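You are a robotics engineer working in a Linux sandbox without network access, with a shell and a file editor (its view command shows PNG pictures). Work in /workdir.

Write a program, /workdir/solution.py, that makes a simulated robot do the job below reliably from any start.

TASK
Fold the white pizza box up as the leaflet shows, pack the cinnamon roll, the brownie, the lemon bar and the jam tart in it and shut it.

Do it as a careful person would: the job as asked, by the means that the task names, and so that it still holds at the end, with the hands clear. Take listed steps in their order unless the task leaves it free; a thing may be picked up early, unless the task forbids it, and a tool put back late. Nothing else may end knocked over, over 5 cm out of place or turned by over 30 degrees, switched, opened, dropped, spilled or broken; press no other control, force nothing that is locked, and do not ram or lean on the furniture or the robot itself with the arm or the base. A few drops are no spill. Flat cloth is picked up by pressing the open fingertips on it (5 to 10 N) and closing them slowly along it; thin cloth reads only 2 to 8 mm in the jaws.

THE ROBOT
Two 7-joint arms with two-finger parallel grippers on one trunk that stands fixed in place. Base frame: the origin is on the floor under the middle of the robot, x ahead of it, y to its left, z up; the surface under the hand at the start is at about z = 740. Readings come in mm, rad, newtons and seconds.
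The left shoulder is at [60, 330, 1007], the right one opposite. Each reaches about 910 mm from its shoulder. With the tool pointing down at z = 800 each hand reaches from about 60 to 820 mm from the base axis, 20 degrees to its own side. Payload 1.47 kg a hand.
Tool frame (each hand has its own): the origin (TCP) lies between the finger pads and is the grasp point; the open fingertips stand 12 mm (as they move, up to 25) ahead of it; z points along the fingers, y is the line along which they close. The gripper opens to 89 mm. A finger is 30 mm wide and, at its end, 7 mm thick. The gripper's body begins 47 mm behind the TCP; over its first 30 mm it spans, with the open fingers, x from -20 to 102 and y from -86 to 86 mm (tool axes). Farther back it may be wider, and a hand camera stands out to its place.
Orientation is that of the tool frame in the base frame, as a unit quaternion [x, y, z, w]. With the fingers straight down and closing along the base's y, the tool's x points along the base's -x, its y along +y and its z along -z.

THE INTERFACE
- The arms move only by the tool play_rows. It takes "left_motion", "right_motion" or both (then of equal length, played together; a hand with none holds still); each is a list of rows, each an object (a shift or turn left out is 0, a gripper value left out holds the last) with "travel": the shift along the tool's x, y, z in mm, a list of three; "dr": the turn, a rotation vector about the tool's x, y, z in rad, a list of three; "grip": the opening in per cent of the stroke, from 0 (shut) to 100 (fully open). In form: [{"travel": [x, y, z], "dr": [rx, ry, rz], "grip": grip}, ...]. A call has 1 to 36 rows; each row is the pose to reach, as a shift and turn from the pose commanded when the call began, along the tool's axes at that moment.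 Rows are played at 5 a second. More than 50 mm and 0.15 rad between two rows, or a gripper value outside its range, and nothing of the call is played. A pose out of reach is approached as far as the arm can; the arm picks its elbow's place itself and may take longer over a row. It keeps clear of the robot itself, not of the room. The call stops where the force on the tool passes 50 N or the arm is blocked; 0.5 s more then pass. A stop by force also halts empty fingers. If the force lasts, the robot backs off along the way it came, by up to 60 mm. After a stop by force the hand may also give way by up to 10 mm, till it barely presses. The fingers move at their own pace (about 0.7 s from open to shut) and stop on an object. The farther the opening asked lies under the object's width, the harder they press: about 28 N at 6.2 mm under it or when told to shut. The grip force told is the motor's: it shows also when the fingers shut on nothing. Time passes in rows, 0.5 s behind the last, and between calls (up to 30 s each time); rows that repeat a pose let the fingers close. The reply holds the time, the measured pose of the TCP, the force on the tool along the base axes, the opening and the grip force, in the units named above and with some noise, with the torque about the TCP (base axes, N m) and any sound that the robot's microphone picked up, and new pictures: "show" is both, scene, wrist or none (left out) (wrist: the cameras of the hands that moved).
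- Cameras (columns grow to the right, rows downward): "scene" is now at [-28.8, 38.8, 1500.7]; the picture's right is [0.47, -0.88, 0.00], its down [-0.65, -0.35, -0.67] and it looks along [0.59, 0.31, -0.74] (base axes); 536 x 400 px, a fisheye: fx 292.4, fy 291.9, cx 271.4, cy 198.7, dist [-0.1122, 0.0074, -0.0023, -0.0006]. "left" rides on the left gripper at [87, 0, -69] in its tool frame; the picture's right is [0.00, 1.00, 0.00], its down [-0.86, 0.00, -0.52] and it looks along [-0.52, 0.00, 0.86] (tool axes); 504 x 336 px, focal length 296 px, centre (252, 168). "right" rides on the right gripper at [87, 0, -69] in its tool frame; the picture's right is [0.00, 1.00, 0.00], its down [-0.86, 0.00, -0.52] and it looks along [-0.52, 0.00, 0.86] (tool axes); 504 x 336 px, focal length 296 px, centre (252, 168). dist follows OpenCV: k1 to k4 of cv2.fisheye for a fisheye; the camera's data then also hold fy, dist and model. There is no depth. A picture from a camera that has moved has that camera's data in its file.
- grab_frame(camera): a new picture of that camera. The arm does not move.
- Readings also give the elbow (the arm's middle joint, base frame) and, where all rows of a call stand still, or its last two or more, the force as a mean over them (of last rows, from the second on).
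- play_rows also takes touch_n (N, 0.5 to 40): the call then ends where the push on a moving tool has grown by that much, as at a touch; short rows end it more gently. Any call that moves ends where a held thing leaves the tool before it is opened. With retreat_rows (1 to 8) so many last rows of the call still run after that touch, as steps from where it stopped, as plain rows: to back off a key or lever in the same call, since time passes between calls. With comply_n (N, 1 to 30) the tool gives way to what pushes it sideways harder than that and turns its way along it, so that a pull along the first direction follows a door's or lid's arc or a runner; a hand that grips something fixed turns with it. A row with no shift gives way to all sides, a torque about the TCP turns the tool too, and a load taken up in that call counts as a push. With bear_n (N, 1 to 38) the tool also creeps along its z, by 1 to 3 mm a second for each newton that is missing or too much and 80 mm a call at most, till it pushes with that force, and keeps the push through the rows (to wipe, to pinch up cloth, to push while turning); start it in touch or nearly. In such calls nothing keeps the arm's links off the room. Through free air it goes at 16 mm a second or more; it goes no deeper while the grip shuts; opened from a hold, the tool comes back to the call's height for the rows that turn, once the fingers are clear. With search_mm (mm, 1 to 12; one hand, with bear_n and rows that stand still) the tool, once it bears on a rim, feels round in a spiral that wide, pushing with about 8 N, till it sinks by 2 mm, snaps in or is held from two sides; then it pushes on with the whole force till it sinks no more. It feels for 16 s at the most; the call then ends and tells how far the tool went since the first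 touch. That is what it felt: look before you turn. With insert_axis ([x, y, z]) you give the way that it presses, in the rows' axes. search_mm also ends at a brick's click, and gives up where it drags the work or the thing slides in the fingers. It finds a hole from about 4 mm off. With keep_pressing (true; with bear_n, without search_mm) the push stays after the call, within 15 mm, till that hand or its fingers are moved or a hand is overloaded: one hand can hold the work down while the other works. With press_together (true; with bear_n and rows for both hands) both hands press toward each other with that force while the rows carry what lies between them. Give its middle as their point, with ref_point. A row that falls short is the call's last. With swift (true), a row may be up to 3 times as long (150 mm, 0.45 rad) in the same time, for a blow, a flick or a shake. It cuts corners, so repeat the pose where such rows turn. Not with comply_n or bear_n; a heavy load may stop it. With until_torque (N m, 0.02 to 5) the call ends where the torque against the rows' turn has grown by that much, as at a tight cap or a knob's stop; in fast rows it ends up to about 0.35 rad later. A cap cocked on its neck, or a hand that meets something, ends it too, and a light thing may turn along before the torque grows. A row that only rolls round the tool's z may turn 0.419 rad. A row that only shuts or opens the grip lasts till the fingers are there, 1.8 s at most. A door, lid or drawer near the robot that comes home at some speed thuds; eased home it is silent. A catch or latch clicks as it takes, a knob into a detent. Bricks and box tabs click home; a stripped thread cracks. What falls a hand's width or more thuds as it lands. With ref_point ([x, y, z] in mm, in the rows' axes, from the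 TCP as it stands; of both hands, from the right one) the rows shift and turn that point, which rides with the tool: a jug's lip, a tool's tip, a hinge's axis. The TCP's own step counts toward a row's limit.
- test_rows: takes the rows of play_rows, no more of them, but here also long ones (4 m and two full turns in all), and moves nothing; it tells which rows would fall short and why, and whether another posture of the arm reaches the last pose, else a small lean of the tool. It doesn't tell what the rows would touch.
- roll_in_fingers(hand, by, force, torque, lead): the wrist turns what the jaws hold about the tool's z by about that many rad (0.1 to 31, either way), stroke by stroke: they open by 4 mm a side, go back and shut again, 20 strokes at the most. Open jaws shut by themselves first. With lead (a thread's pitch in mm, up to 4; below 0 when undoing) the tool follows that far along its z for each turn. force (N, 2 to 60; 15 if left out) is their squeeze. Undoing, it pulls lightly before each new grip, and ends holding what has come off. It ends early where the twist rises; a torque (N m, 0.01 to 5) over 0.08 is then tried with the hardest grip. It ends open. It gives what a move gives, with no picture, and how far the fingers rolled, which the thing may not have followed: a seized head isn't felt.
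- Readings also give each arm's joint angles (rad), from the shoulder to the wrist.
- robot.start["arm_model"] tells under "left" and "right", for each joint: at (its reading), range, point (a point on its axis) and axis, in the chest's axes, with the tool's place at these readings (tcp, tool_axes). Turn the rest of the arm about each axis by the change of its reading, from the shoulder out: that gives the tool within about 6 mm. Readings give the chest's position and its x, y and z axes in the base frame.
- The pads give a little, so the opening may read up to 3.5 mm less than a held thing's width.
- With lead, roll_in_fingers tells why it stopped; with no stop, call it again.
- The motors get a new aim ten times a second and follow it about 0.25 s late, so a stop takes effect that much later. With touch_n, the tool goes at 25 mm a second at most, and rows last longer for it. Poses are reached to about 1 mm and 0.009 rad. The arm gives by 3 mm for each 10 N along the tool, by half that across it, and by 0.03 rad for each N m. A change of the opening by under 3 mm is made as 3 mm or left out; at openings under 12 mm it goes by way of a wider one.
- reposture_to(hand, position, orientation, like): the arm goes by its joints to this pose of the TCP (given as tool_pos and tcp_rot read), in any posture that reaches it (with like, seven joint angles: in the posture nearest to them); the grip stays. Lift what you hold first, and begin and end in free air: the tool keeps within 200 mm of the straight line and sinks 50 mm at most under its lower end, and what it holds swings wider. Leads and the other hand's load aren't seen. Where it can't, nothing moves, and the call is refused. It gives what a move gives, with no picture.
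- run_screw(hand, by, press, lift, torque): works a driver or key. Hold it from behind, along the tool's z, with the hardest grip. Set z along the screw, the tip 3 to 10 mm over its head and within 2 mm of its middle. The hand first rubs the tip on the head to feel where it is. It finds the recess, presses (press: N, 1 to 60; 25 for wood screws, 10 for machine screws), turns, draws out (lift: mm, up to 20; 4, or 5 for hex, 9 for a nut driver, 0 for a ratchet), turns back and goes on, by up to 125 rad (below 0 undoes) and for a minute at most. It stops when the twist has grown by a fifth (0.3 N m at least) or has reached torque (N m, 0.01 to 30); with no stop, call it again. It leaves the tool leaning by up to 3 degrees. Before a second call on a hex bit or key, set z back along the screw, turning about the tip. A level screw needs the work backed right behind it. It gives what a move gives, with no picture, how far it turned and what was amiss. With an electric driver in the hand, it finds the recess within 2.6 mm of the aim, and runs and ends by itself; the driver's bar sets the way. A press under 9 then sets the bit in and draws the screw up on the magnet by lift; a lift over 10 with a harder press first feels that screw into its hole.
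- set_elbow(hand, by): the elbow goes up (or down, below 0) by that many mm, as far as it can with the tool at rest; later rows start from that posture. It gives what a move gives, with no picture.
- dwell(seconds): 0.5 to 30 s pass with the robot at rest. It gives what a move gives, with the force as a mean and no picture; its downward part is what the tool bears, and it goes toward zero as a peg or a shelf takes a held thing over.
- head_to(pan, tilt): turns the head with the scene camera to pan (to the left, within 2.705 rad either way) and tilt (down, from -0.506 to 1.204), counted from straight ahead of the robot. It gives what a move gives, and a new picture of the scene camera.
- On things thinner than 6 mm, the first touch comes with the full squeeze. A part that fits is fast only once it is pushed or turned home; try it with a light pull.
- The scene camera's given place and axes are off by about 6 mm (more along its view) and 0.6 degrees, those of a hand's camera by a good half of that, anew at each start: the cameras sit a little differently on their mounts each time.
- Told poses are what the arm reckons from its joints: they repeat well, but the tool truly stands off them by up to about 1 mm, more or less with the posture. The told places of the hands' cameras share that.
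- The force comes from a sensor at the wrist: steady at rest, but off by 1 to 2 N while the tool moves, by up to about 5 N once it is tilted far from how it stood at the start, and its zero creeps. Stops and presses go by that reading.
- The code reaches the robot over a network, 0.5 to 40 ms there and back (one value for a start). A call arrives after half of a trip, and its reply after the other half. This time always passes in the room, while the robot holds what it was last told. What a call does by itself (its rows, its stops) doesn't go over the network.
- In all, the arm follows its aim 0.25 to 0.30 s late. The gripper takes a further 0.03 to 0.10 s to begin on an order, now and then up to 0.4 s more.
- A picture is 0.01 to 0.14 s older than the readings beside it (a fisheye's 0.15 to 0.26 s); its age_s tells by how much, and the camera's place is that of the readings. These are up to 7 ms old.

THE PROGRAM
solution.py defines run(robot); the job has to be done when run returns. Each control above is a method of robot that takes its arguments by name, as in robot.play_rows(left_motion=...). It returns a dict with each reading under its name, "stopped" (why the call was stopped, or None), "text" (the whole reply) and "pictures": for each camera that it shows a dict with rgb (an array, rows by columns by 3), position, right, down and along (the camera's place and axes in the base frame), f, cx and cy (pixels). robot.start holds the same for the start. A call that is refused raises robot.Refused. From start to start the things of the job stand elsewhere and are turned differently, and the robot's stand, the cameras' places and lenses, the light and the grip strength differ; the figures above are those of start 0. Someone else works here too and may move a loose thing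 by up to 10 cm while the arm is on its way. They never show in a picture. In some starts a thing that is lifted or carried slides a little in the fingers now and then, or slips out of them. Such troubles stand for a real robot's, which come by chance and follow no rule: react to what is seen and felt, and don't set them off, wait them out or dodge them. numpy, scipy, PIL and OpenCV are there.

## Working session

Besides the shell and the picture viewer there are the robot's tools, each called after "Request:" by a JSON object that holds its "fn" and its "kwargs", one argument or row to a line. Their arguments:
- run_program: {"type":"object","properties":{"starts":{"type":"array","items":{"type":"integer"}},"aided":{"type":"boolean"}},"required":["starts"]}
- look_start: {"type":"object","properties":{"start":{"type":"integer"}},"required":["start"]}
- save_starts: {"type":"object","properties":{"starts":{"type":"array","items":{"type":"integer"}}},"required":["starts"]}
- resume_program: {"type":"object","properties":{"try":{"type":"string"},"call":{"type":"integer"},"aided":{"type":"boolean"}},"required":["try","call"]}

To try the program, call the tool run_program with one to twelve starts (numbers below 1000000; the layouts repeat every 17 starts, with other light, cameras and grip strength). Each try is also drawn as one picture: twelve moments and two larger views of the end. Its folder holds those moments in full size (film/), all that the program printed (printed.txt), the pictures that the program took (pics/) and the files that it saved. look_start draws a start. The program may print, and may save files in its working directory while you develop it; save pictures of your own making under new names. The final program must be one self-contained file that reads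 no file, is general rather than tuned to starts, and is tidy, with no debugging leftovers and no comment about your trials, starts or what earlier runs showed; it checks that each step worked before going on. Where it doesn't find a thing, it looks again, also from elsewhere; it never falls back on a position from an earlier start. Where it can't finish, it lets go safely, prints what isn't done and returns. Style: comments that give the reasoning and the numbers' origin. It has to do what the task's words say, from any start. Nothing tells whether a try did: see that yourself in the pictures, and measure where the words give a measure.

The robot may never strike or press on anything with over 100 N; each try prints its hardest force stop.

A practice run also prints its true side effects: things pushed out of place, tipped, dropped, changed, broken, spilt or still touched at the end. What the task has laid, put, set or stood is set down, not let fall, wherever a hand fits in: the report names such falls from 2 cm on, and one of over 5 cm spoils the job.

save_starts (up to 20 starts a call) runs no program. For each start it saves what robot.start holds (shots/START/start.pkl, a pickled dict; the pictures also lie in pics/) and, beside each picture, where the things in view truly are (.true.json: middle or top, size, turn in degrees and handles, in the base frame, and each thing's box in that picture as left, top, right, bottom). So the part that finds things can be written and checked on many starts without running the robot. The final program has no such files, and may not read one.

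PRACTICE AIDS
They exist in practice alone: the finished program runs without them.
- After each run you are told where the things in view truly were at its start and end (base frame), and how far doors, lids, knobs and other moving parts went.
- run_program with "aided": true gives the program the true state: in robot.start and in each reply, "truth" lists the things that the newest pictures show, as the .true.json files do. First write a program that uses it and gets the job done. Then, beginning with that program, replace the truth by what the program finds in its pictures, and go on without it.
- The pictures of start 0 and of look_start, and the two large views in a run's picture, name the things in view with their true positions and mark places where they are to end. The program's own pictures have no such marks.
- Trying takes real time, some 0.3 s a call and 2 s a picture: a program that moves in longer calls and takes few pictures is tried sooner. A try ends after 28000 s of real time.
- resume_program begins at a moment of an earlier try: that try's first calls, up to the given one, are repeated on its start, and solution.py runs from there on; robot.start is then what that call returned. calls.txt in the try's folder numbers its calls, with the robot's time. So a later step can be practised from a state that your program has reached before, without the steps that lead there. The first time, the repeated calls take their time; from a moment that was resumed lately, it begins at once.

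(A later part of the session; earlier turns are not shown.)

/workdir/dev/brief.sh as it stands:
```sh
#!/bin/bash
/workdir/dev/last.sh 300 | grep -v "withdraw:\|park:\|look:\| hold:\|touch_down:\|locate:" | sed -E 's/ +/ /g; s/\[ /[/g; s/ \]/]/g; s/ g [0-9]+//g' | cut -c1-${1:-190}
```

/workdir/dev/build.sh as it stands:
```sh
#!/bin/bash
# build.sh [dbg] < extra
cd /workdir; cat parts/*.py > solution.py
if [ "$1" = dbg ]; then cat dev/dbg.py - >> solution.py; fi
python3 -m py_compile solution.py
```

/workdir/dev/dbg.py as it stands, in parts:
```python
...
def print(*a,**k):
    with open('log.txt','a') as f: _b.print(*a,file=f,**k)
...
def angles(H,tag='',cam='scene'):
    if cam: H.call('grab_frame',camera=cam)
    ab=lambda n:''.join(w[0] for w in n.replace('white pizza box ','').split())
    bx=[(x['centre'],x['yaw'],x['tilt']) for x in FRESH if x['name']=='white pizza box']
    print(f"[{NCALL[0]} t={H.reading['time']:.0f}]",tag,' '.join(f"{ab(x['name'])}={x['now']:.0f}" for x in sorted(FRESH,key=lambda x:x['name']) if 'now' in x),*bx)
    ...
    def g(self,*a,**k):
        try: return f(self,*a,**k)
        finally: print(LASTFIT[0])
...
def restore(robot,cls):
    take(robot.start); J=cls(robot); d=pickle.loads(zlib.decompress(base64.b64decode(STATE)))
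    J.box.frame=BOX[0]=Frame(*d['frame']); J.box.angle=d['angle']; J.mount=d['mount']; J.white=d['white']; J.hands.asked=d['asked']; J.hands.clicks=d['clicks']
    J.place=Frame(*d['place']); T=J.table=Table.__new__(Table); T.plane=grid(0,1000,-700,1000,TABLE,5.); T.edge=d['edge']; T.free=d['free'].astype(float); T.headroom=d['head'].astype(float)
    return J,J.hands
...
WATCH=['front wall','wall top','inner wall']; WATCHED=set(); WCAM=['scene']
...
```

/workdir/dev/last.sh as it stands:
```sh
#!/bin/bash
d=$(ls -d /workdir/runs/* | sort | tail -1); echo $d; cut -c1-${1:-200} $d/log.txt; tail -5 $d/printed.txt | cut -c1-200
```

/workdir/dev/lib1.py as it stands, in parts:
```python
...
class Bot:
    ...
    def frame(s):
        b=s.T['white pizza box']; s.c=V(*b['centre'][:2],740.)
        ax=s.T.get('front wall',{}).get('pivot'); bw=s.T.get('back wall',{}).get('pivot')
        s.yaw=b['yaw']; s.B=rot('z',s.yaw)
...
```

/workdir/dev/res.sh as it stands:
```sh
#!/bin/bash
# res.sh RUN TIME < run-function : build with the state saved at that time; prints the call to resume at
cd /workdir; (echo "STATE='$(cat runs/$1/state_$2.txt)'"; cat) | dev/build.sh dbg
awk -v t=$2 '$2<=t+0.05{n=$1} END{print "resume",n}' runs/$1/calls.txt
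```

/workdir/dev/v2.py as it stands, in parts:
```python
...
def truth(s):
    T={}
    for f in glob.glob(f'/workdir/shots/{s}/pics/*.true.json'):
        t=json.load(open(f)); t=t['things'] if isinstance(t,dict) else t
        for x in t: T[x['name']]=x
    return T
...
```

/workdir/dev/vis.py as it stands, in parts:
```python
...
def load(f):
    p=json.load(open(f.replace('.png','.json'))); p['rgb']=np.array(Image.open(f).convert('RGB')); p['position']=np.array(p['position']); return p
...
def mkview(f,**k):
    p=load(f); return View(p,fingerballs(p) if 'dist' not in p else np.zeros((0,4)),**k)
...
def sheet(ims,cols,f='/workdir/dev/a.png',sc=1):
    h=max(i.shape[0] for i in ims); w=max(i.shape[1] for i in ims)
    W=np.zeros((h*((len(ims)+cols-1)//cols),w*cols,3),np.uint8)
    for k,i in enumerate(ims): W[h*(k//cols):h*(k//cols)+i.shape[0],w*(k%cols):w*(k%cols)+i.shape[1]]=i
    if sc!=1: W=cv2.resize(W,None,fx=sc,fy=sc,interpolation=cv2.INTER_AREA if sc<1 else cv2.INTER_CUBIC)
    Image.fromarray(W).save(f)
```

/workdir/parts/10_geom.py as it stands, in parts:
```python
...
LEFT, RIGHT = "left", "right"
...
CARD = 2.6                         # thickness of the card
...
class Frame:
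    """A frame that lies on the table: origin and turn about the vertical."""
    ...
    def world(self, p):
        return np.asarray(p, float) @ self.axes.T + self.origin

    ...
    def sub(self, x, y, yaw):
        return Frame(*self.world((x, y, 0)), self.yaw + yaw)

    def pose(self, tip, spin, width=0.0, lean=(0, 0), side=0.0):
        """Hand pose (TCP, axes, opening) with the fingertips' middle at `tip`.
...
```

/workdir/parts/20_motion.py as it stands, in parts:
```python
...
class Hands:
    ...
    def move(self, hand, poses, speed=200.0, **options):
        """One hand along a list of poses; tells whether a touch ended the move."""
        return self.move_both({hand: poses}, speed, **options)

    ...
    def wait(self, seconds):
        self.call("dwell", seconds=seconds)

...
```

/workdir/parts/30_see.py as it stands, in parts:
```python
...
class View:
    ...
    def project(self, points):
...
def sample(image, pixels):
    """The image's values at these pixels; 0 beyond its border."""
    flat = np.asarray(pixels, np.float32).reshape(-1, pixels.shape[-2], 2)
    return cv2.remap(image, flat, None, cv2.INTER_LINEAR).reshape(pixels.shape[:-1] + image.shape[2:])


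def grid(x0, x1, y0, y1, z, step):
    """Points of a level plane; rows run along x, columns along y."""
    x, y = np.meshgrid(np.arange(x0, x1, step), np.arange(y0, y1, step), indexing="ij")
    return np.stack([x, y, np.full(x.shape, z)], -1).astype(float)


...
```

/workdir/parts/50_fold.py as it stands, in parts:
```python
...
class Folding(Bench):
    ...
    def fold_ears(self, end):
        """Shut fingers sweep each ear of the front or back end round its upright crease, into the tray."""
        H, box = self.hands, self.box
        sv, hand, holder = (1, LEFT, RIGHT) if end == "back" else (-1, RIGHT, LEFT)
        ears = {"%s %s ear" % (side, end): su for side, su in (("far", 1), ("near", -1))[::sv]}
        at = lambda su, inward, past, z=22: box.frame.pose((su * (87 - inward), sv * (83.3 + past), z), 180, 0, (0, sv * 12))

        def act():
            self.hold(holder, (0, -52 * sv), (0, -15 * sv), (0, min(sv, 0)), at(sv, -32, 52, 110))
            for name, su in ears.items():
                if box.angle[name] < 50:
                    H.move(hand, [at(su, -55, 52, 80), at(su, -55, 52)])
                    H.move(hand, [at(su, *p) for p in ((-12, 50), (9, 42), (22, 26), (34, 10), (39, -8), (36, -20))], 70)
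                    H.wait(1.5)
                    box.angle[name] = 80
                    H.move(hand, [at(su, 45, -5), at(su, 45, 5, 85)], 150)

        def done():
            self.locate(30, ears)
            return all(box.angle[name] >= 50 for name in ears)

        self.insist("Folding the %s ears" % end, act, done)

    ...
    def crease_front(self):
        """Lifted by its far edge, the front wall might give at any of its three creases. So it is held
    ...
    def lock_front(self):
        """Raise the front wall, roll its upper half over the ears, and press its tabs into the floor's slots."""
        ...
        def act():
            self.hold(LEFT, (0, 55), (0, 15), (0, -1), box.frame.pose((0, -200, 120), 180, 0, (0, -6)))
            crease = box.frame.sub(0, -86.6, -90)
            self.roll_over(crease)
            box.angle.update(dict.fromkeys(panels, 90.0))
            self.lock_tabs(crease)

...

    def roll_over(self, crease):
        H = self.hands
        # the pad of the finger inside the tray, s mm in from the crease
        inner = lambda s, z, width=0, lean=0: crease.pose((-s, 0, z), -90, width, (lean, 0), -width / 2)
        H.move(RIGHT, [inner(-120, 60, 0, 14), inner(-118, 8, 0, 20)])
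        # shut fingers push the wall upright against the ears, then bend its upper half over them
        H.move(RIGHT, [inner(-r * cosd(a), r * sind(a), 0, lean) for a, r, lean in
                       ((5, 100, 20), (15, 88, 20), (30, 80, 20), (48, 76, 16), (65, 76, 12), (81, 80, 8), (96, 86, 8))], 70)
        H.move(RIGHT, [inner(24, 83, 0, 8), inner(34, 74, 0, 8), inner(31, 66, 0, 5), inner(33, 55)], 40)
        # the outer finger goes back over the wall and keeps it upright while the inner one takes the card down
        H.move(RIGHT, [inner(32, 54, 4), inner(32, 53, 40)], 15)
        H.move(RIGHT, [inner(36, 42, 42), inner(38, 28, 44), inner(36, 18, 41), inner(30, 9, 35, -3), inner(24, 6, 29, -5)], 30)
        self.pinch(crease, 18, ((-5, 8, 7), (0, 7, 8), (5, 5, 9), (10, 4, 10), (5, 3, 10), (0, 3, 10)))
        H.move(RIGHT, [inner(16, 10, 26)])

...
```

```bash
cd /workdir && dev/brief.sh
```

```text
/workdir/runs/053_start7
 run:1113 t=390 gap 77 r [-122 -49 36] F[0 -1 -0] w0 | lfe=78 rfe=81 ls=81 rs=73 fw=20 wt=1 iw=1
 run:1114 t=391 gap 70 r [-100 -50 36] F[-0 -0 -0] w0 | lfe=78 rfe=81 ls=88 rs=73 fw=20 wt=1 iw=1
 run:1115 t=392 gap 70 r [-99 -50 35] F[-3 -2 0] w0 | lfe=78 rfe=81 ls=89 rs=73 fw=16 wt=1 iw=1
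 run:1116 t=393 gap 69 r [-99 -50 35] F[-5 -3 1] w0 | lfe=78 rfe=81 ls=90 rs=73 fw=13 wt=1 iw=1
 run:1117 t=396 gap 69 | lfe=78 rfe=81 ls=90 rs=73 fw=13 wt=1 iw=1
 run:1118 t=398 gap 56 r [-118 -50 90] F[0 -0 -0] w0 | lfe=78 rfe=81 ls=87 rs=73 fw=16 wt=1 iw=1
 run:1113 t=401 gap 76 r [124 -49 37] F[0 -0 0] w0 | lfe=78 rfe=81 ls=87 rs=73 fw=16 wt=1
 run:1114 t=402 gap 71 r [99 -51 35] F[1 -0 -0] w0 | rfe=81 ls=87 rs=90 fw=16 wt=1 iw=1
 run:1115 t=403 gap 72 r [98 -50 36] F[2 -1 -0] w0 | rfe=81 ls=87 rs=90 fw=16 wt=1 iw=1
 run:1116 t=404 gap 71 r [98 -50 37] F[5 -1 -1] w0 | rfe=81 ls=87 rs=90 fw=16 wt=1 iw=1
 run:1117 t=407 gap 70 | rfe=81 ls=87 rs=90 fw=16 wt=1 iw=1
 run:1118 t=409 gap 89 r [118 -50 90] F[0 -0 -0] w0 | lfe=78 rfe=81 ls=87 rs=84 fw=16 wt=1
 run:1119 t=411 gap 173 r [1 -199 120] F[-0 -0 -0] w0 | lfe=78 rfe=81 ls=87 rs=84 wt=1 iw=1
 roll_over:897 t=413 gap 193 r [-0 -205 8] F[0 -0 -0] w0 | lfe=78 rfe=81 ls=87 rs=84 fw=16 wt=1 iw=1
 roll_over:899 t=416 gap 66 r [1 -78 88] F[-0 -3 2] w0 | lfe=97 rfe=97 ls=81 rs=81 fw=91 wt=12 iw=11
 roll_over:901 t=418 gap 24 r [1 -51 60] F[0 -0 4] w0 | lfe=98 rfe=98 ls=82 rs=82 fw=91 wt=51 iw=28
 roll_over:903 t=421 gap 27 r [1 -72 57] F[0 1 3] w40 | lfe=97 rfe=97 ls=83 rs=83 fw=91 wt=53 iw=32
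 roll_over:904 t=424 gap 22 r [3 -76 21] F[-5 -10 19] w33 | lfe=92 rfe=92 ls=86 rs=86 fw=91 wt=50 iw=102
 roll_over:906 t=429 gap 36 r [1 -83 12] F[0 1 2] w26 | lfe=90 rfe=90 ls=88 rs=88 fw=89 wt=50 iw=112
```

```bash
cd /workdir && python3 - <<'EOF'
import re
p='parts/50_fold.py'; s=open(p).read()
s=s.replace("""                    H.move(hand, [at(su, *p) for p in ((-12, 50), (9, 42), (22, 26), (34, 10), (39, -8), (36, -20))], 70)
                    H.wait(1.5)
""","""                    H.move(hand, [at(su, *p) for p in sweep], 70)
                    H.wait(2.5)
""")
s=s.replace("""        at = lambda su, inward, past, z=22: box.frame.pose((su * (87 - inward), sv * (83.3 + past), z), 180, 0, (0, sv * 12))
""","""        at = lambda su, inward, past, z=20: box.frame.pose((su * (87 - inward), sv * (83.3 + past), z), 180, 0, (0, sv * 12))
        # the back ears are to spring against their wall; the front ones have to stay square, or the rising wall lifts them
        sweep = [(-12, 50), (9, 42), (22, 26), (34, 10), (39, -8), (36, -20)] + [(32, -26)] * (end == "front")
""")
s=s.replace("""            crease = box.frame.sub(0, -86.6, -90)
            self.roll_over(crease)
""","""            self.square_sides()
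            crease = box.frame.sub(0, -86.6, -90)
            self.roll_over(crease)
""")
s=s.replace("box.frame.pose((0, -200, 120), 180, 0, (0, -6)))","box.frame.pose((0, -190, 120), 180, 0, (0, -6)))")
s=s.replace("""    def roll_over(self, crease):
""","""    def square_sides(self):
        \"\"\"Sides that lean out hold their ears too high for the wall to go over. Pushed upright, they stay so.\"\"\"
        H, box = self.hands, self.box
        for su, name in ((1, "far side"), (-1, "near side")):
            # the finger's edge, 15 mm from its middle, comes against the card
            at = lambda out, z: box.frame.pose((su * (81.4 + CARD / 2 + 15 + out), -50, z), 180, 0, (0, -12))
            H.move(RIGHT, [at(25, 100), at(25, 36)])
            H.move(RIGHT, [at(8, 36), at(-2, 36), at(-2, 36)], 50)
            H.move(RIGHT, [at(20, 36), at(20, 100)])
            box.angle[name] = 87.0

    def roll_over(self, crease):
""")
s=s.replace("H.move(RIGHT, [inner(-120, 60, 0, 14), inner(-118, 8, 0, 20)])","H.move(RIGHT, [inner(-120, 100, 0, 10), inner(-120, 60, 0, 14), inner(-118, 8, 0, 20)])")
open(p,'w').write(s)
EOF
dev/res.sh 049_start7 287.9 <<'EOF'
def run(robot):
    J,H=restore(robot,Folding); box=J.box
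    WATCH[:]=['left front ear','right front ear','left side','right side','front wall','wall top','inner wall']
    WATCHED.update(['square_sides','roll_over','pinch','lock_tabs'])
    try:
        J.fold_ears('front'); angles(H,'ears')
        J.crease_front(); angles(H,'creased')
        J.lock_front(); angles(H,'locked')
    except Trouble as t: print('TROUBLE',t)
EOF
```

```text
resume 162
```

Request:
{"fn": "resume_program", "kwargs": {
  "try": "runs/049_start7",
  "call": 162,
  "aided": true
}}

```text
start 7: the program ran to its end; ended at 440 s after 111 calls; force stops 0; side effects: none; picture: runs/054_start7/film.png
truly, at the start (base frame, mm): white pizza box middle [512.0, 219.0, 741.0], turned 51.0 degrees; cinnamon roll middle [588.0, -63.0, 758.0], turned -18.0 degrees; white pizza box inside top [511.0, 220.0, 743.0], turned 51.0 degrees; brownie middle [630.0, -167.0, 755.0], turned -13.0 degrees; lemon bar middle [562.0, -145.0, 755.0], turned -22.0 degrees; jam tart middle [657.0, -85.0, 754.0], turned -18.0 degrees; white pizza box back wall middle [426.0, 288.0, 741.0], turned to -0.0 degrees (shut 90.0, open 0.0); white pizza box left back ear middle [361.0, 205.0, 741.0], turned to 0.0 degrees (shut 90.0, open 0.0); white pizza box left side middle [447.0, 137.0, 741.0], turned to 0.0 degrees (shut 90.0, open 0.0); white pizza box right back ear middle [492.0, 369.0, 741.0], turned to 0.0 degrees (shut 90.0, open 0.0); white pizza box right side middle [578.0, 301.0, 741.0], turned to -0.0 degrees (shut 90.0, open 0.0); white pizza box lid middle [344.0, 353.0, 741.0], turned to -0.0 degrees (shut 90.0, open 0.0); baking tin middle [609.0, -115.0, 744.0], turned -18.0 degrees; white pizza box left lid wing middle [282.0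, 281.0, 741.0], turned to 0.0 degrees (shut 90.0, open 0.0); white pizza box right lid wing middle [401.0, 429.0, 741.0], turned to 0.0 degrees (shut 90.0, open 0.0); white pizza box front wall middle [599.0, 150.0, 741.0], turned to -0.0 degrees (shut 90.0, open 0.0)
truly, at the end (base frame, mm): white pizza box middle [492.0, 202.0, 741.0], turned -1.0 degrees; cinnamon roll middle [588.0, -63.0, 758.0], turned -18.0 degrees; white pizza box inside top [492.0, 204.0, 743.0], turned -1.0 degrees; brownie middle [630.0, -167.0, 755.0], turned -13.0 degrees; lemon bar middle [562.0, -145.0, 755.0], turned -22.0 degrees; jam tart middle [657.0, -85.0, 754.0], turned -18.0 degrees; white pizza box wall top middle [490.0, 119.0, 789.0], turned to 86.0 degrees (shut 90.0, open 0.0); white pizza box left side middle [410.0, 204.0, 765.0], turned to 89.1 degrees (shut 90.0, open 0.0); white pizza box inner wall middle [491.0, 123.0, 766.0], turned to 93.1 degrees (shut 90.0, open 0.0); white pizza box front wall middle [490.0, 116.0, 765.0], turned to 89.4 degrees (shut 90.0, open 0.0); white pizza box left back ear middle [438.0, 292.0, 765.0], turned to 79.3 degrees (shut 90.0, open 0.0); white pizza box right side middle [574.0, 201.0, 765.0], turned to 89.1 degrees (shut 90.0, open 0.0); white pizza box right back ear middle [550.0, 287.0, 765.0], turned to 83.1 degrees (shut 90.0, open 0.0); white pizza box back wall middle [495.0, 313.0, 741.0], turned to -0.0 degrees (shut 90.0, open 0.0); white pizza box lid middle [497.0, 418.0, 741.0], turned to -0.0 degrees (shut 90.0, open 0.0); white pizza box left lid wing middle [402.0, 423.0, 742.0], turned to 0.0 degrees (shut 90.0, open 0.0)
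truly, parts that move: white pizza box back wall turns from 90 (shut) to 0 (open) degrees: -0 at the start, -1.9 to -0 on the way, -0 at the end; white pizza box left back ear turns from 90 (shut) to 0 (open) degrees: 0 at the start, -12.3 to 144.7 on the way, 79.3 at the end; white pizza box left side turns from 90 (shut) to 0 (open) degrees: 0 at the start, 0 to 91.4 on the way, 89.1 at the end; white pizza box right back ear turns from 90 (shut) to 0 (open) degrees: 0 at the start, -3.7 to 148.6 on the way, 83.1 at the end; white pizza box right side turns from 90 (shut) to 0 (open) degrees: -0 at the start, -0 to 91.9 on the way, 89.1 at the end; white pizza box lid turns from 90 (shut) to 0 (open) degrees: -0 at the start, -0 to -0 on the way, -0 at the end; white pizza box left lid wing turns from 90 (shut) to 0 (open) degrees: 0 at the start, 0 to 0 on the way, 0 at the end; white pizza box right lid wing turns from 90 (shut) to 0 (open) degrees: 0 at the start, 0 to 0 on the way, 0 at the end
```

```bash
cd /workdir && dev/brief.sh
```

```text
/workdir/runs/054_start7
--- Folding the front ears t=287.9
[23 t=331] locate q=0.96 [495.3 198.5] 0.5 err [0.9 -0.9] 0.2 ns=81/81 nfe=91/88 nbe=75/79 fs=78/77 ffe=95/89 fbe=77/83
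[23 t=331] ears bw=0 fw=0 lbe=79 lfe=88 ls=81 l=-0 rbe=83 rfe=89 rs=77 wt=-0 ([494.0, 199.0, 742.0], 0.0, 0)
--- Creasing the front wall t=330.8
[47 t=372] locate q=0.97 [491.7 203.1] -1.4 err [0.5 -0.5] 0.1 fw=22/20 ns=81/81 nfe=89/87 nbe=76/79 fs=77/77 ffe=93/88 fbe=78/83
[47 t=372] creased bw=-0 fw=20 iw=1 lbe=79 lfe=87 ls=81 rbe=83 rfe=88 rs=77 wt=1 ([491.0, 204.0, 742.0], -2.0, 0)
--- Locking the front wall t=372.5
 square_sides:902 t=389 gap 77 r [123 -50 35] F[1 -0 -1] w0 | lfe=87 rfe=88 ls=81 rs=77 fw=20 wt=1
 square_sides:903 t=390 gap 72 r [96 -50 37] F[1 -1 -1] w0 | rfe=88 ls=81 rs=92 fw=20 wt=1 iw=1
 square_sides:904 t=391 gap 97 r [118 -51 100] F[-0 -0 -1] w0 | lfe=87 rfe=88 ls=81 rs=84 fw=20 wt=1
 square_sides:902 t=394 gap 79 r [-122 -50 37] F[0 -1 -0] w0 | lfe=87 rfe=88 ls=81 rs=84 fw=20 wt=1 iw=1
 square_sides:903 t=396 gap 70 r [-98 -50 35] F[-3 -1 0] w0 | lfe=87 rfe=88 ls=91 rs=84 fw=20 wt=1 iw=1
 square_sides:904 t=397 gap 57 r [-118 -51 99] F[0 -0 -0] w0 | lfe=87 rfe=88 ls=87 rs=84 fw=20 wt=1 iw=1
 roll_over:911 t=400 gap 196 r [-0 -203 8] F[0 -0 -0] w0 | lfe=87 rfe=88 ls=87 rs=84 fw=20 wt=1 iw=1
 roll_over:913 t=403 gap 70 r [0 -78 86] F[0 -3 -0] w0 | lfe=90 rfe=91 ls=86 rs=84 fw=91 wt=14 iw=12
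 roll_over:915 t=406 gap 26 r [0 -51 59] F[1 0 4] w0 | lfe=94 rfe=97 ls=86 rs=85 fw=90 wt=66 iw=12
 roll_over:917 t=408 gap 29 r [-0 -72 56] F[0 1 3] w41 | lfe=92 rfe=95 ls=87 rs=86 fw=88 wt=75 iw=10
 !! 66 roll_over:918 stopped in row 10 (right hand): the held thing left the tool; the commanded pose is now the measured one
 66 roll_over:918 t=412 gap 25 l tip [0.2 53.7 2.2] F [-0.8 3.7 23.5] w 0.0 r tip [-0.3 -76.3 9.] F [-1.1 -1.3 2.6] w 30.0 STOP stopped in row 10 (right hand): the held thing left the tool
 roll_over:918 t=412 gap 25 r [-0 -76 9] F[-1 -1 3] w30 | lfe=91 rfe=91 ls=89 rs=89 fw=90 wt=89 iw=67
 roll_over:918 t=412 gap 24 r [-0 -77 8] F[-0 -1 3] w29 | lfe=92 rfe=92 ls=89 rs=89 fw=91 wt=90 iw=67
 pinch:925 t=416 gap 45 r [-0 -84 9] F[-1 -2 -2] w9 | lfe=90 rfe=90 ls=89 rs=89 fw=90 wt=72 iw=108
 roll_over:920 t=418 gap 38 r [-0 -84 8] F[-0 -0 0] w26 | lfe=90 rfe=90 ls=89 rs=88 fw=90 wt=74 iw=105
 lock_tabs:932 t=419 gap 37 r [-0 -84 8] F[-0 -0 0] w26 | lfe=90 rfe=90 ls=89 rs=88 fw=90 wt=74 iw=104
 !! 71 pinch:925 heard: click, click
 pinch:925 t=422 gap 45 r [1 -84 7] F[-0 -3 2] w9 | lfe=90 rfe=90 ls=89 rs=89 fw=90 wt=79 iw=101
 lock_tabs:934 t=425 gap 53 r [0 -82 56] F[-0 -0 0] w0 | lfe=90 rfe=90 ls=89 rs=89 fw=90 wt=79 iw=100
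 lock_tabs:936 t=427 gap 53 r [-0 -82 51] F[-2 -2 7] w0 | lfe=91 rfe=91 ls=89 rs=89 fw=90 wt=79 iw=100
 lock_tabs:936 t=429 gap 52 r [-1 -81 50] F[-8 -7 20] w0 | lfe=91 rfe=91 ls=89 rs=89 fw=91 wt=86 iw=93
 lock_tabs:937 t=430 gap 47 r [1 -85 62] F[-0 -0 -0] w26 | lfe=90 rfe=90 ls=89 rs=89 fw=89 wt=86 iw=93
[82 t=440] locate q=0.95 [492.8 202.1] -1.2 err [0.6 -0.3] 0.0 fw=88/89 wt=95/86 iw=90/93 ns=90/89 nfe=89/90 nbe=77/79 fs=89/89 ffe=93/90 fbe=77/83
[82 t=440] locked bw=-0 fw=89 iw=93 lbe=79 lfe=90 ls=89 rbe=83 rfe=90 rs=89 wt=86 ([492.0, 202.0, 741.0], -1.0, 0)
```

```bash
cd /workdir && cat dev/v2.py dev/vis.py dev/mont.py; ls runs/038_start0/pics | tail -12; ls shots | head -30; ls shots/0 shots/0/pics
```

```text
exec(open('/workdir/dev/vis.py').read())
import re
def truth(s):
    T={}
    for f in glob.glob(f'/workdir/shots/{s}/pics/*.true.json'):
        t=json.load(open(f)); t=t['things'] if isinstance(t,dict) else t
        for x in t: T[x['name']]=x
    return T
if __name__=='__main__':
  ims=[]
  for s in (0,1,4,7,8,10,15,16):
    d=f'/workdir/runs/038_start{s}'; T=truth(s); fr=sorted(glob.glob(d+'/pics/*_right.png'))
    w=mkview(fr[1]).white
    c=T['baking tin']['centre']
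    for f in fr[-3:-1]:
        v=mkview(f,white=w/w.max()*230); P=grid(c[0]-110,c[0]+110,c[1]-110,c[1]+110,766,1.1)
        ims.append(np.clip(sample(v.rgb,v.project(P))*230,0,255).astype(np.uint8))
        out=''
        for n,r in (('jam tart',12),('lemon bar',14),('brownie',19),('cinnamon roll',19),('baking tin',5)):
            q=T[n]['centre']; a=sample(v.rgb,v.project(grid(q[0]-r,q[0]+r,q[1]-r,q[1]+r,T[n]['foot_top_z'][1],1))).reshape(-1,3)+1e-3
            m=np.median(np.c_[np.log(a[:,0]/a[:,1]),np.log(a[:,1]/a[:,2]),a[:,1]],0); out+=f' {n[:3]} {m}'
        a=v.rgb.reshape(-1,3); print(s,out,'med',np.median(np.c_[np.log(a[:,0]/a[:,1]),np.log(a[:,1]/a[:,2]),a[:,1]],0))
  sheet(ims,8)
import sys,json,glob,pickle,time,os
for _f in ('10_geom','20_motion','30_see'): exec(open(f'/workdir/parts/{_f}.py').read())
from PIL import Image
np.set_printoptions(precision=2, suppress=True, linewidth=170)
def load(f):
    p=json.load(open(f.replace('.png','.json'))); p['rgb']=np.array(Image.open(f).convert('RGB')); p['position']=np.array(p['position']); return p
def fingerballs(p,w=88.9):
    ax=np.array([p[k] for k in ('right','down','along')]).T
    C=np.array([[0,1,0],[-.856,0,-.516],[-.516,0,.856]]).T
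    R=ax@C.T; tcp=p['position']-R@vec(87,0,-69); tl=finger_reach(w); out=[]
    for sy in (-1,1):
        for t in np.linspace(0,1,6):
            out.append(np.r_[tcp+R@vec(0,sy*(w/2+4+8*t),tl-8-45*t),17])
    return np.array(out)
def mkview(f,**k):
    p=load(f); return View(p,fingerballs(p) if 'dist' not in p else np.zeros((0,4)),**k)
def draw(box,v,reach=3):
    im=v.lens['rgb'].copy(); im[v.clear==0]=im[v.clear==0]//2+np.array([60,0,0],np.uint8)
    used,n,found,ok=box.measure(v,reach); px=v.project(box.edges(box.frame,box.angle,v.eye)[0])[used]
    for p,q,o in zip(px,found,ok):
        cv2.circle(im,tuple(np.round(p).astype(int).tolist()),1,(0,255,0) if o and np.linalg.norm(p-q)<1.5 else (255,0,0),-1)
    return im
def sheet(ims,cols,f='/workdir/dev/a.png',sc=1):
    h=max(i.shape[0] for i in ims); w=max(i.shape[1] for i in ims)
    W=np.zeros((h*((len(ims)+cols-1)//cols),w*cols,3),np.uint8)
    for k,i in enumerate(ims): W[h*(k//cols):h*(k//cols)+i.shape[0],w*(k%cols):w*(k%cols)+i.shape[1]]=i
    if sc!=1: W=cv2.resize(W,None,fx=sc,fy=sc,interpolation=cv2.INTER_AREA if sc<1 else cv2.INTER_CUBIC)
    Image.fromarray(W).save(f)
import sys
from PIL import Image
out=sys.argv[1]; cols=int(sys.argv[2]); sc=float(sys.argv[3]); fl=sys.argv[4:]
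flip=False
if fl[0]=='flip': flip=True; fl=fl[1:]
ims=[Image.open(f).convert('RGB') for f in fl]
if flip: ims=[i.rotate(180) for i in ims]
ims=[i.resize((int(i.width*sc),int(i.height*sc)),Image.LANCZOS) for i in ims]
w=max(i.width for i in ims);h=max(i.height for i in ims)
W=Image.new('RGB',(w*cols,h*((len(ims)+cols-1)//cols)))
for k,i in enumerate(ims): W.paste(i,(w*(k%cols),h*(k//cols)))
W.save(out)
015_right.json
015_right.png
017_right.json
017_right.png
020_right.json
020_right.png
022_right.json
022_right.png
024_right.json
024_right.png
027_right.json
027_right.png
0
1
10
11
12
13
14
15
16
2
3
4
5
6
7
8
9
shots/0:
pics
start.pkl

shots/0/pics:
000_left.json
000_left.png
000_left.true.json
000_right.json
000_right.png
000_right.true.json
000_scene.json
000_scene.png
000_scene.true.json
```

```bash
cd /workdir && python3 dev/v2.py | cut -c1-220; python3 dev/mont.py dev/b.png 4 0.8 $(for s in 0 1 4 7 8 10 15 16; do ls runs/038_start$s/pics/*_right.png | tail -3 | head -1; done); python3 -c "
import json
t=json.load(open('shots/0/pics/000_scene.true.json')); t=t['things'] if isinstance(t,dict) else t
for x in t:
    if 'pizza' not in x['name'] or 'inside' in x['name']: print(x)"
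```

```text
0  jam [ 1.44 -0.11  0.16] lem [0.   0.4  1.12] bro [0.21 0.1  0.31] cin [0.19 0.14 0.68] bak [-0.01 -0.03  0.59] med [0.26 0.21 0.45]
0  jam [ 1.34 -0.09  0.17] lem [0.03 0.4  1.08] bro [0.2  0.07 0.28] cin [0.31 0.29 0.52] bak [-0.01 -0.01  0.5 ] med [0.25 0.2  0.44]
1  jam [ 1.49 -0.16  0.13] lem [0.08 0.51 0.87] bro [0.2  0.08 0.26] cin [0.25 0.22 0.47] bak [-0.02 -0.04  0.58] med [0.21 0.23 0.41]
1  jam [ 0.5  -0.05  0.36] lem [0.12 0.56 0.59] bro [0.24 0.12 0.14] cin [0.16 0.09 0.24] bak [-0.02 -0.03  0.4 ] med [0.23 0.19 0.29]
4  jam [ 1.46 -0.18  0.1 ] lem [0.08 0.49 0.77] bro [0.2  0.06 0.22] cin [0.24 0.19 0.38] bak [-0.03 -0.04  0.4 ] med [0.17 0.13 0.34]
4  jam [ 1.46 -0.17  0.11] lem [0.07 0.48 0.72] bro [0.18 0.03 0.19] cin [0.04 0.01 0.23] bak [-0.03 -0.04  0.29] med [0.23 0.18 0.33]
7  jam [ 1.33 -0.1   0.14] lem [0.09 0.5  0.91] bro [0.22 0.09 0.25] cin [0.28 0.24 0.46] bak [ 0.   -0.01  0.43] med [0.26 0.21 0.42]
7  jam [ 1.38 -0.11  0.15] lem [0.09 0.52 0.96] bro [0.21 0.06 0.26] cin [0.38 0.36 0.46] bak [-0.   -0.01  0.43] med [0.26 0.21 0.44]
8  jam [ 1.13 -0.07  0.2 ] lem [0.09 0.49 0.83] bro [0.22 0.1  0.27] cin [0.2  0.15 0.51] bak [-0.01 -0.04  0.69] med [0.24 0.21 0.37]
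8  jam [ 1.28 -0.05  0.11] lem [0.1  0.53 0.61] bro [0.25 0.11 0.12] cin [0.35 0.36 0.28] bak [0.   0.04 0.26] med [0.09 0.07 0.3 ]
10  jam [ 1.4  -0.12  0.15] lem [0.07 0.42 0.99] bro [0.21 0.09 0.28] cin [0.17 0.13 0.6 ] bak [-0.01 -0.01  0.68] med [0.24 0.21 0.41]
10  jam [0. 0. 0.] lem [0.07 0.48 1.  ] bro [0.19 0.05 0.29] cin [0.12 0.09 0.53] bak [-0.02 -0.03  0.44] med [0.25 0.2  0.41]
15  jam [ 1.33 -0.38  0.19] lem [-0.09  0.16  1.21] bro [ 0.06 -0.17  0.37] cin [ 0.05 -0.07  0.67] bak [-0.16 -0.29  0.68] med [ 0.06 -0.02  0.58]
15  jam [ 0.99 -0.32  0.22] lem [-0.1   0.19  1.23] bro [ 0.04 -0.2   0.28] cin [ 0.08 -0.03  0.55] bak [-0.16 -0.26  0.57] med [ 0.11 -0.04  0.5 ]
16  jam [ 1.47 -0.12  0.12] lem [0.09 0.49 0.85] bro [0.2  0.08 0.2 ] cin [0.22 0.18 0.46] bak [ 0.   -0.01  0.45] med [0.19 0.16 0.4 ]
16  jam [ 1.4  -0.1   0.13] lem [0.08 0.51 0.92] bro [0.22 0.09 0.2 ] cin [0.1  0.08 0.23] bak [-0.01  0.01  0.34] med [0.26 0.22 0.36]
{'name': 'cinnamon roll', 'centre': [432.0, -30.0, 758.0], 'size': [51.0, 51.0, 28.0], 'yaw': -29.0, 'tilt': 0, 'foot_top_z': [744.0, 771.0], 'box': [355, 267, 374, 285]}
{'name': 'white pizza box inside', 'top': [464.0, 302.0, 743.0], 'size': [136.0, 136.0], 'yaw': -23.0}
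{'name': 'brownie', 'centre': [454.0, -140.0, 755.0], 'size': [46.0, 46.0, 23.0], 'yaw': -24.0, 'tilt': 0, 'foot_top_z': [744.0, 767.0], 'box': [386, 271, 408, 294]}
{'name': 'lemon bar', 'centre': [390.0, -105.0, 755.0], 'size': [42.0, 52.0, 22.0], 'yaw': -33.0, 'tilt': 0, 'foot_top_z': [744.0, 766.0], 'box': [370, 284, 394, 308]}
{'name': 'jam tart', 'centre': [495.0, -64.0, 754.0], 'size': [52.0, 52.0, 20.0], 'yaw': -29.0, 'tilt': 0, 'foot_top_z': [744.0, 764.0], 'box': [372, 255, 389, 272]}
{'name': 'baking tin', 'centre': [443.0, -85.0, 744.0], 'size': [155.0, 180.0, 8.0], 'yaw': -29.0, 'tilt': 0, 'foot_top_z': [740.0, 748.0], 'box': [342, 247, 415, 319]}
{'name': 'leaflet', 'centre': [748.0, 79.0, 873.0], 'size': [420.0, 193.0, 265.0], 'yaw': -87.0, 'tilt': 0, 'foot_top_z': [740.0, 1005.0], 'box': [298, 115, 422, 239]}
```

View /workdir/dev/a.png

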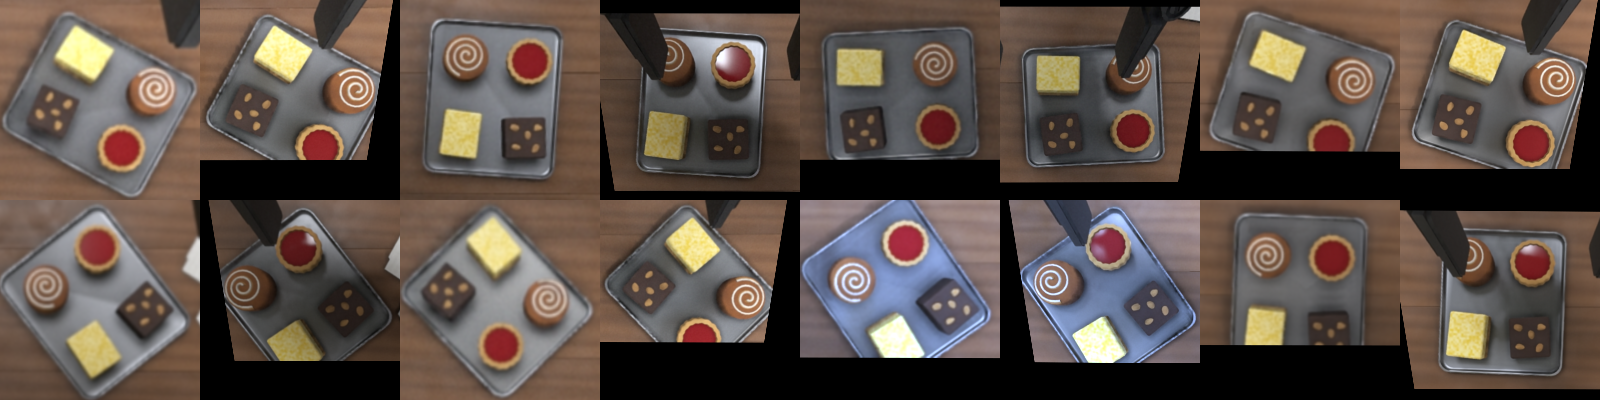

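View /workdir/dev/b.png

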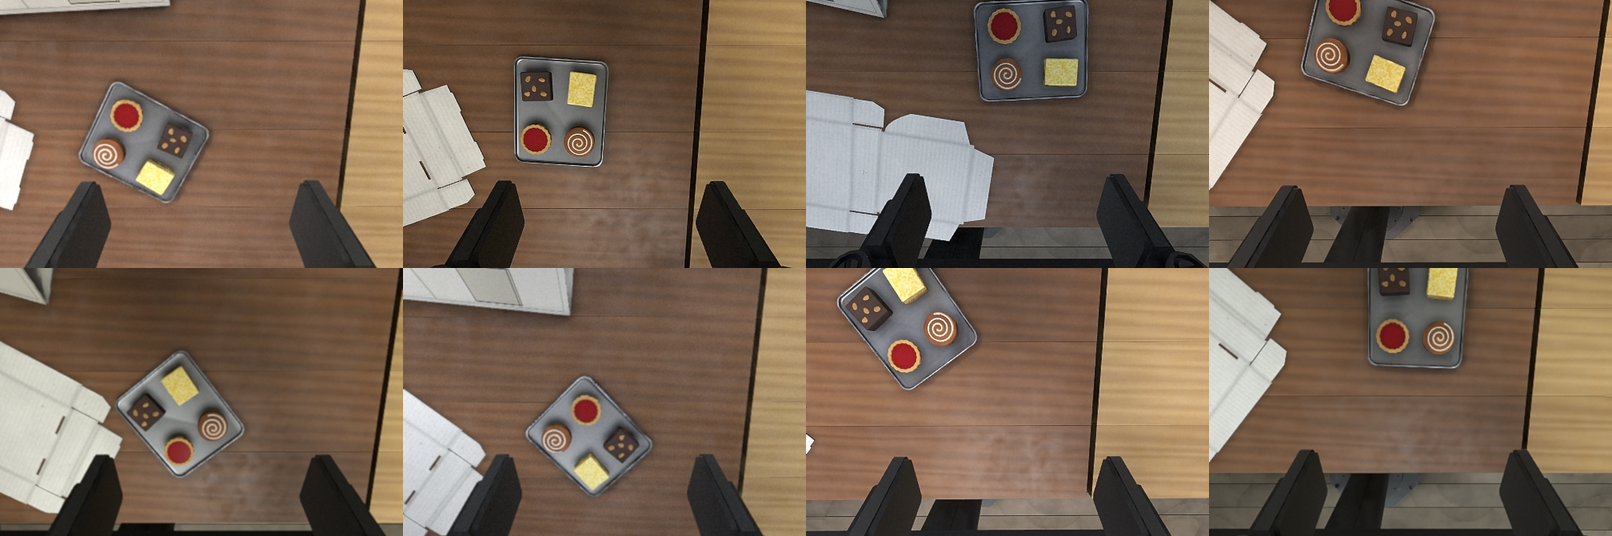

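```bash
cd /workdir && cat > dev/v4.py <<'EOF'
exec(open('/workdir/dev/v2.py').read().split("if __name__")[0])
K=cv2.getStructuringElement(cv2.MORPH_ELLIPSE,(9,9))
ims=[]
for s in (0,1,4,7,8,10,15,16):
    d=f'/workdir/runs/038_start{s}'; T=truth(s); fr=sorted(glob.glob(d+'/pics/*_right.png'))
    w=mkview(fr[0]).white
    for f in fr[-3:]:
        v=mkview(f,white=w); out=''
        for n in ('jam tart','lemon bar','brownie','cinnamon roll'):
            q=T[n]['centre']; P=Frame(q[0],q[1],0,T[n]['yaw']).world(grid(-45,46,-45,46,T[n]['foot_top_z'][1],1)); px=v.project(P)
            L=np.log(sample(v.rgb,px)+1e-3); g=cv2.morphologyEx(L,cv2.MORPH_OPEN,K)
            r=np.hypot(*np.mgrid[-45:46,-45:46]); i=r<17; o=(r>34)&(r<42)
            if sample(v.clear,px)[i].min()==0: out+=f' {n[:3]} --'+' '*22; continue
            out+=f" {n[:3]} {(g[...,0]-g[...,1])[i].mean():5.2f}{(g[...,1]-g[...,2])[i].mean():5.2f}{(L-g)[...,1][i].mean():5.2f}{(L-g)[...,2][i].mean():5.2f}{g[...,1][i].mean()-np.median(g[...,1][o]):5.2f}"
            if f==fr[-2] and n=='brownie' or f==fr[-1] and n=='cinnamon roll': ims.append(np.clip(np.exp(L)*200,0,255).astype(np.uint8))
        print(f'{s:2d}',out)
sheet(ims,8,sc=2)
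EOF
python3 dev/v4.py; for s in $(seq 0 16); do python3 - <<EOF
exec(open('/workdir/dev/v2.py').read().split("if __name__")[0])
T=truth($s); print($s,[tuple(T[n]['size']) for n in ('jam tart','lemon bar','brownie','cinnamon roll') if n in T])
EOF
done | cut -d' ' -f2- | sort | uniq -c
```

```text
 0  jam  1.40-0.06 0.02 0.02-1.16 lem  0.01 0.44 0.01 0.03 0.87 bro  0.22 0.15 0.10 0.09-0.33 cin  0.28 0.23 0.22 0.31 0.10
 0  jam --                       lem  0.05 0.51 0.02 0.11 0.80 bro  0.22 0.10 0.16 0.12-0.44 cin  0.40 0.41 0.29 0.47 0.10
 0  jam --                       lem --                       bro --                       cin  0.41 0.42 0.28 0.43-0.04
 1  jam  1.36-0.05 0.03 0.03-1.16 lem  0.11 0.58 0.02 0.08 0.61 bro  0.23 0.15 0.11 0.10-0.43 cin  0.38 0.37 0.27 0.40-0.23
 1  jam  0.60-0.04 0.01 0.01-0.16 lem  0.16 0.74 0.04 0.19 0.83 bro  0.26 0.16 0.19 0.16-0.56 cin --                      
 1  jam  1.51-0.03 0.06 0.06-1.41 lem  0.13 0.67 0.04 0.17 0.95 bro  0.26 0.16 0.18 0.15-0.40 cin  0.43 0.46 0.27 0.41-0.22
 4  jam  1.33-0.18 0.07 0.04-1.10 lem  0.06 0.48 0.02 0.07 0.80 bro  0.19 0.03 0.14 0.11-0.43 cin  0.33 0.23 0.32 0.44-0.13
 4  jam  1.15-0.16 0.10 0.04-0.81 lem  0.07 0.56 0.04 0.16 0.89 bro  0.17-0.03 0.19 0.14-0.37 cin --                      
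 4  jam  0.72-0.13 0.12 0.05-0.27 lem --                       bro --                       cin  0.38 0.34 0.27 0.41-0.15
 7  jam --                       lem  0.10 0.58 0.03 0.08 0.77 bro  0.24 0.16 0.11 0.10-0.43 cin  0.39 0.37 0.29 0.43-0.07
 7  jam  1.34-0.07 0.04 0.04-0.89 lem  0.12 0.68 0.04 0.18 0.85 bro  0.23 0.10 0.16 0.12-0.44 cin  0.42 0.43 0.25 0.39 0.09
 7  jam --                       lem --                       bro --                       cin  0.42 0.43 0.27 0.42-0.24
 8  jam  0.94-0.03 0.02 0.02-0.95 lem  0.04 0.48 0.01 0.04 0.48 bro  0.17 0.10 0.09 0.07-0.69 cin  0.22 0.19 0.20 0.27-0.17
 8  jam --                       lem --                       bro  0.21 0.11 0.15 0.13-0.56 cin  0.37 0.41 0.28 0.45-0.04
 8  jam  1.28-0.08 0.04 0.03-1.19 lem  0.06 0.60 0.03 0.13 0.93 bro --                       cin  0.36 0.39 0.30 0.47-0.10
10  jam  1.16-0.03 0.06 0.04-1.17 lem  0.05 0.41 0.01 0.02 0.54 bro  0.19 0.12 0.07 0.06-0.55 cin  0.23 0.17 0.19 0.24-0.09
10  jam --                       lem  0.07 0.58 0.03 0.12 0.83 bro  0.17 0.05 0.13 0.09-0.30 cin --                      
10  jam --                       lem  0.07 0.54 0.03 0.14 0.99 bro --                       cin  0.39 0.39 0.25 0.40-0.10
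15  jam  1.25-0.14 0.07 0.04-0.96 lem --                       bro  0.18 0.04 0.10 0.09-0.24 cin  0.32 0.23 0.30 0.41-0.06
15  jam --                       lem --                       bro  0.16-0.02 0.14 0.10-0.53 cin  0.35 0.29 0.30 0.44 0.20
15  jam  1.27-0.17 0.08 0.06-1.06 lem  0.02 0.44 0.03 0.14 0.87 bro --                       cin  0.36 0.32 0.28 0.42-0.00
16  jam  1.32-0.06 0.02 0.01-1.07 lem --                       bro --                       cin  0.33 0.29 0.26 0.36-0.05
16  jam  1.20-0.10 0.02 0.03-0.67 lem  0.09 0.63 0.03 0.17 0.89 bro  0.21 0.10 0.15 0.11-0.31 cin --                      
16  jam  1.47-0.11 0.02 0.02-1.14 lem  0.09 0.59 0.04 0.16 0.97 bro  0.21 0.08 0.15 0.11-0.30 cin  0.40 0.40 0.26 0.40-0.06
     17 [(52.0, 52.0, 20.0), (42.0, 52.0, 22.0), (46.0, 46.0, 23.0), (51.0, 51.0, 28.0)]
```

View /workdir/dev/a.png

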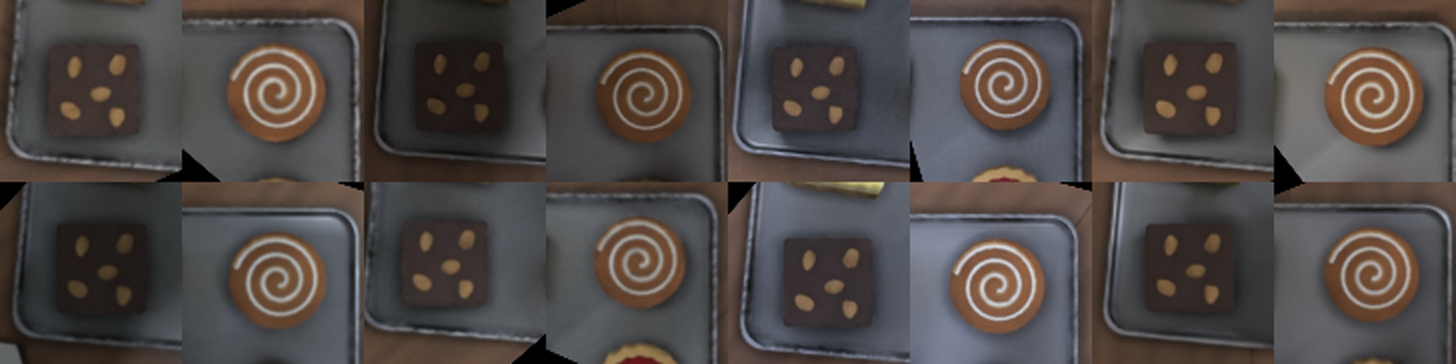

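```bash
cd /workdir && cat > dev/v5.py <<'EOF'
exec(open('/workdir/dev/v2.py').read().split("if __name__")[0])
ims=[]; AV={}
for n in ('jam tart','lemon bar','brownie','cinnamon roll'):
    acc=[]
    for s in (0,1,4,7,8,10,15,16):
        d=f'/workdir/runs/038_start{s}'; T=truth(s); fr=sorted(glob.glob(d+'/pics/*_right.png')); w=mkview(fr[0]).white
        for f in fr[-2:]:
            v=mkview(f,white=w); q=T[n]['centre']
            px=v.project(Frame(q[0],q[1],0,T[n]['yaw']).world(grid(-40,40.1,-40,40.1,T[n]['foot_top_z'][1],.25)))
            if sample(v.clear,px)[40:-40,40:-40].min()==0: continue
            L=np.log(sample(v.rgb,px)+1e-2); L-=np.median(L[100:-100,100:-100,1])
            if acc:
                r=cv2.matchTemplate(L,acc[0][50:-50,50:-50],cv2.TM_CCOEFF_NORMED); i,j=np.unravel_index(r.argmax(),r.shape); L=np.roll(L,(50-i,50-j),(0,1))
            acc.append(L)
    A=AV[n]=np.mean(acc,0); im=np.clip(np.exp(A)/np.exp(A[60:-60,60:-60]).max()*255,0,255).astype(np.uint8); ims.append(im); print(n,len(acc))
sheet(ims,4)
X,Y=np.mgrid[-40:40.1:.25,-40:40.1:.25]
A=AV['brownie']; m=ndimage.binary_fill_holes((A[...,0]-A[...,1])>0.11); l,_=ndimage.label(m); m=l==l[160,160]; c=X[m].mean(),Y[m].mean(); print('centre',c,np.sqrt(m.sum())/4)
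l,k=ndimage.label((A[...,1]>0.4)&ndimage.binary_erosion(m,iterations=6))
for i in range(1,k+1): print((X[l==i].mean()-c[0]).round(1),(Y[l==i].mean()-c[1]).round(1),np.sqrt((l==i).sum()/np.pi)/4)
A=AV['cinnamon roll']; m=ndimage.binary_fill_holes(ndimage.binary_closing((A[...,0]-A[...,1])>0.2,iterations=10)); l,_=ndimage.label(m); m=l==l[160,160]; c=X[m].mean(),Y[m].mean(); print('centre',c,np.sqrt(m.sum()/np.pi)/4)
r=np.hypot(X-c[0],Y-c[1]); th=np.arctan2(Y-c[1],X-c[0]); B=A[...,2]; i=r<21; B=B-B[i].mean()
print(max((abs((B*np.exp(1j*(2*np.pi*r/p-h*th)))[i].mean())/B[i].std()*2**.5,p,h) for p in np.arange(5,9,.1) for h in(-1,1)))
A=AV['jam tart']; m=(A[...,0]-A[...,1])>0.7; print('jam',np.sqrt(m.sum()/np.pi)/4)
A=AV['lemon bar']; m=(A[...,1]-A[...,2])>0.3; print('lemon',m[:,160].sum()/4,m[160].sum()/4)
EOF
python3 dev/v5.py
```

```text
jam tart 3
lemon bar 5
brownie 8
cinnamon roll 8
centre (np.float64(-0.35922706429584667), np.float64(1.3341223237554845)) 43.526572343799366
-12.3 11.6 4.065983240702134
-11.3 -9.6 3.7583242541597857
1.8 3.1 3.9593890809759644
9.9 -11.6 4.261872579085695
13.0 10.9 4.006838514888632
centre (np.float64(0.6058882093585549), np.float64(1.9082367373062152)) 23.653946868113955
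(np.float64(0.9112885504735113), np.float64(7.199999999999992), 1)
jam 13.812566308670144
lemon 38.75 49.0
```

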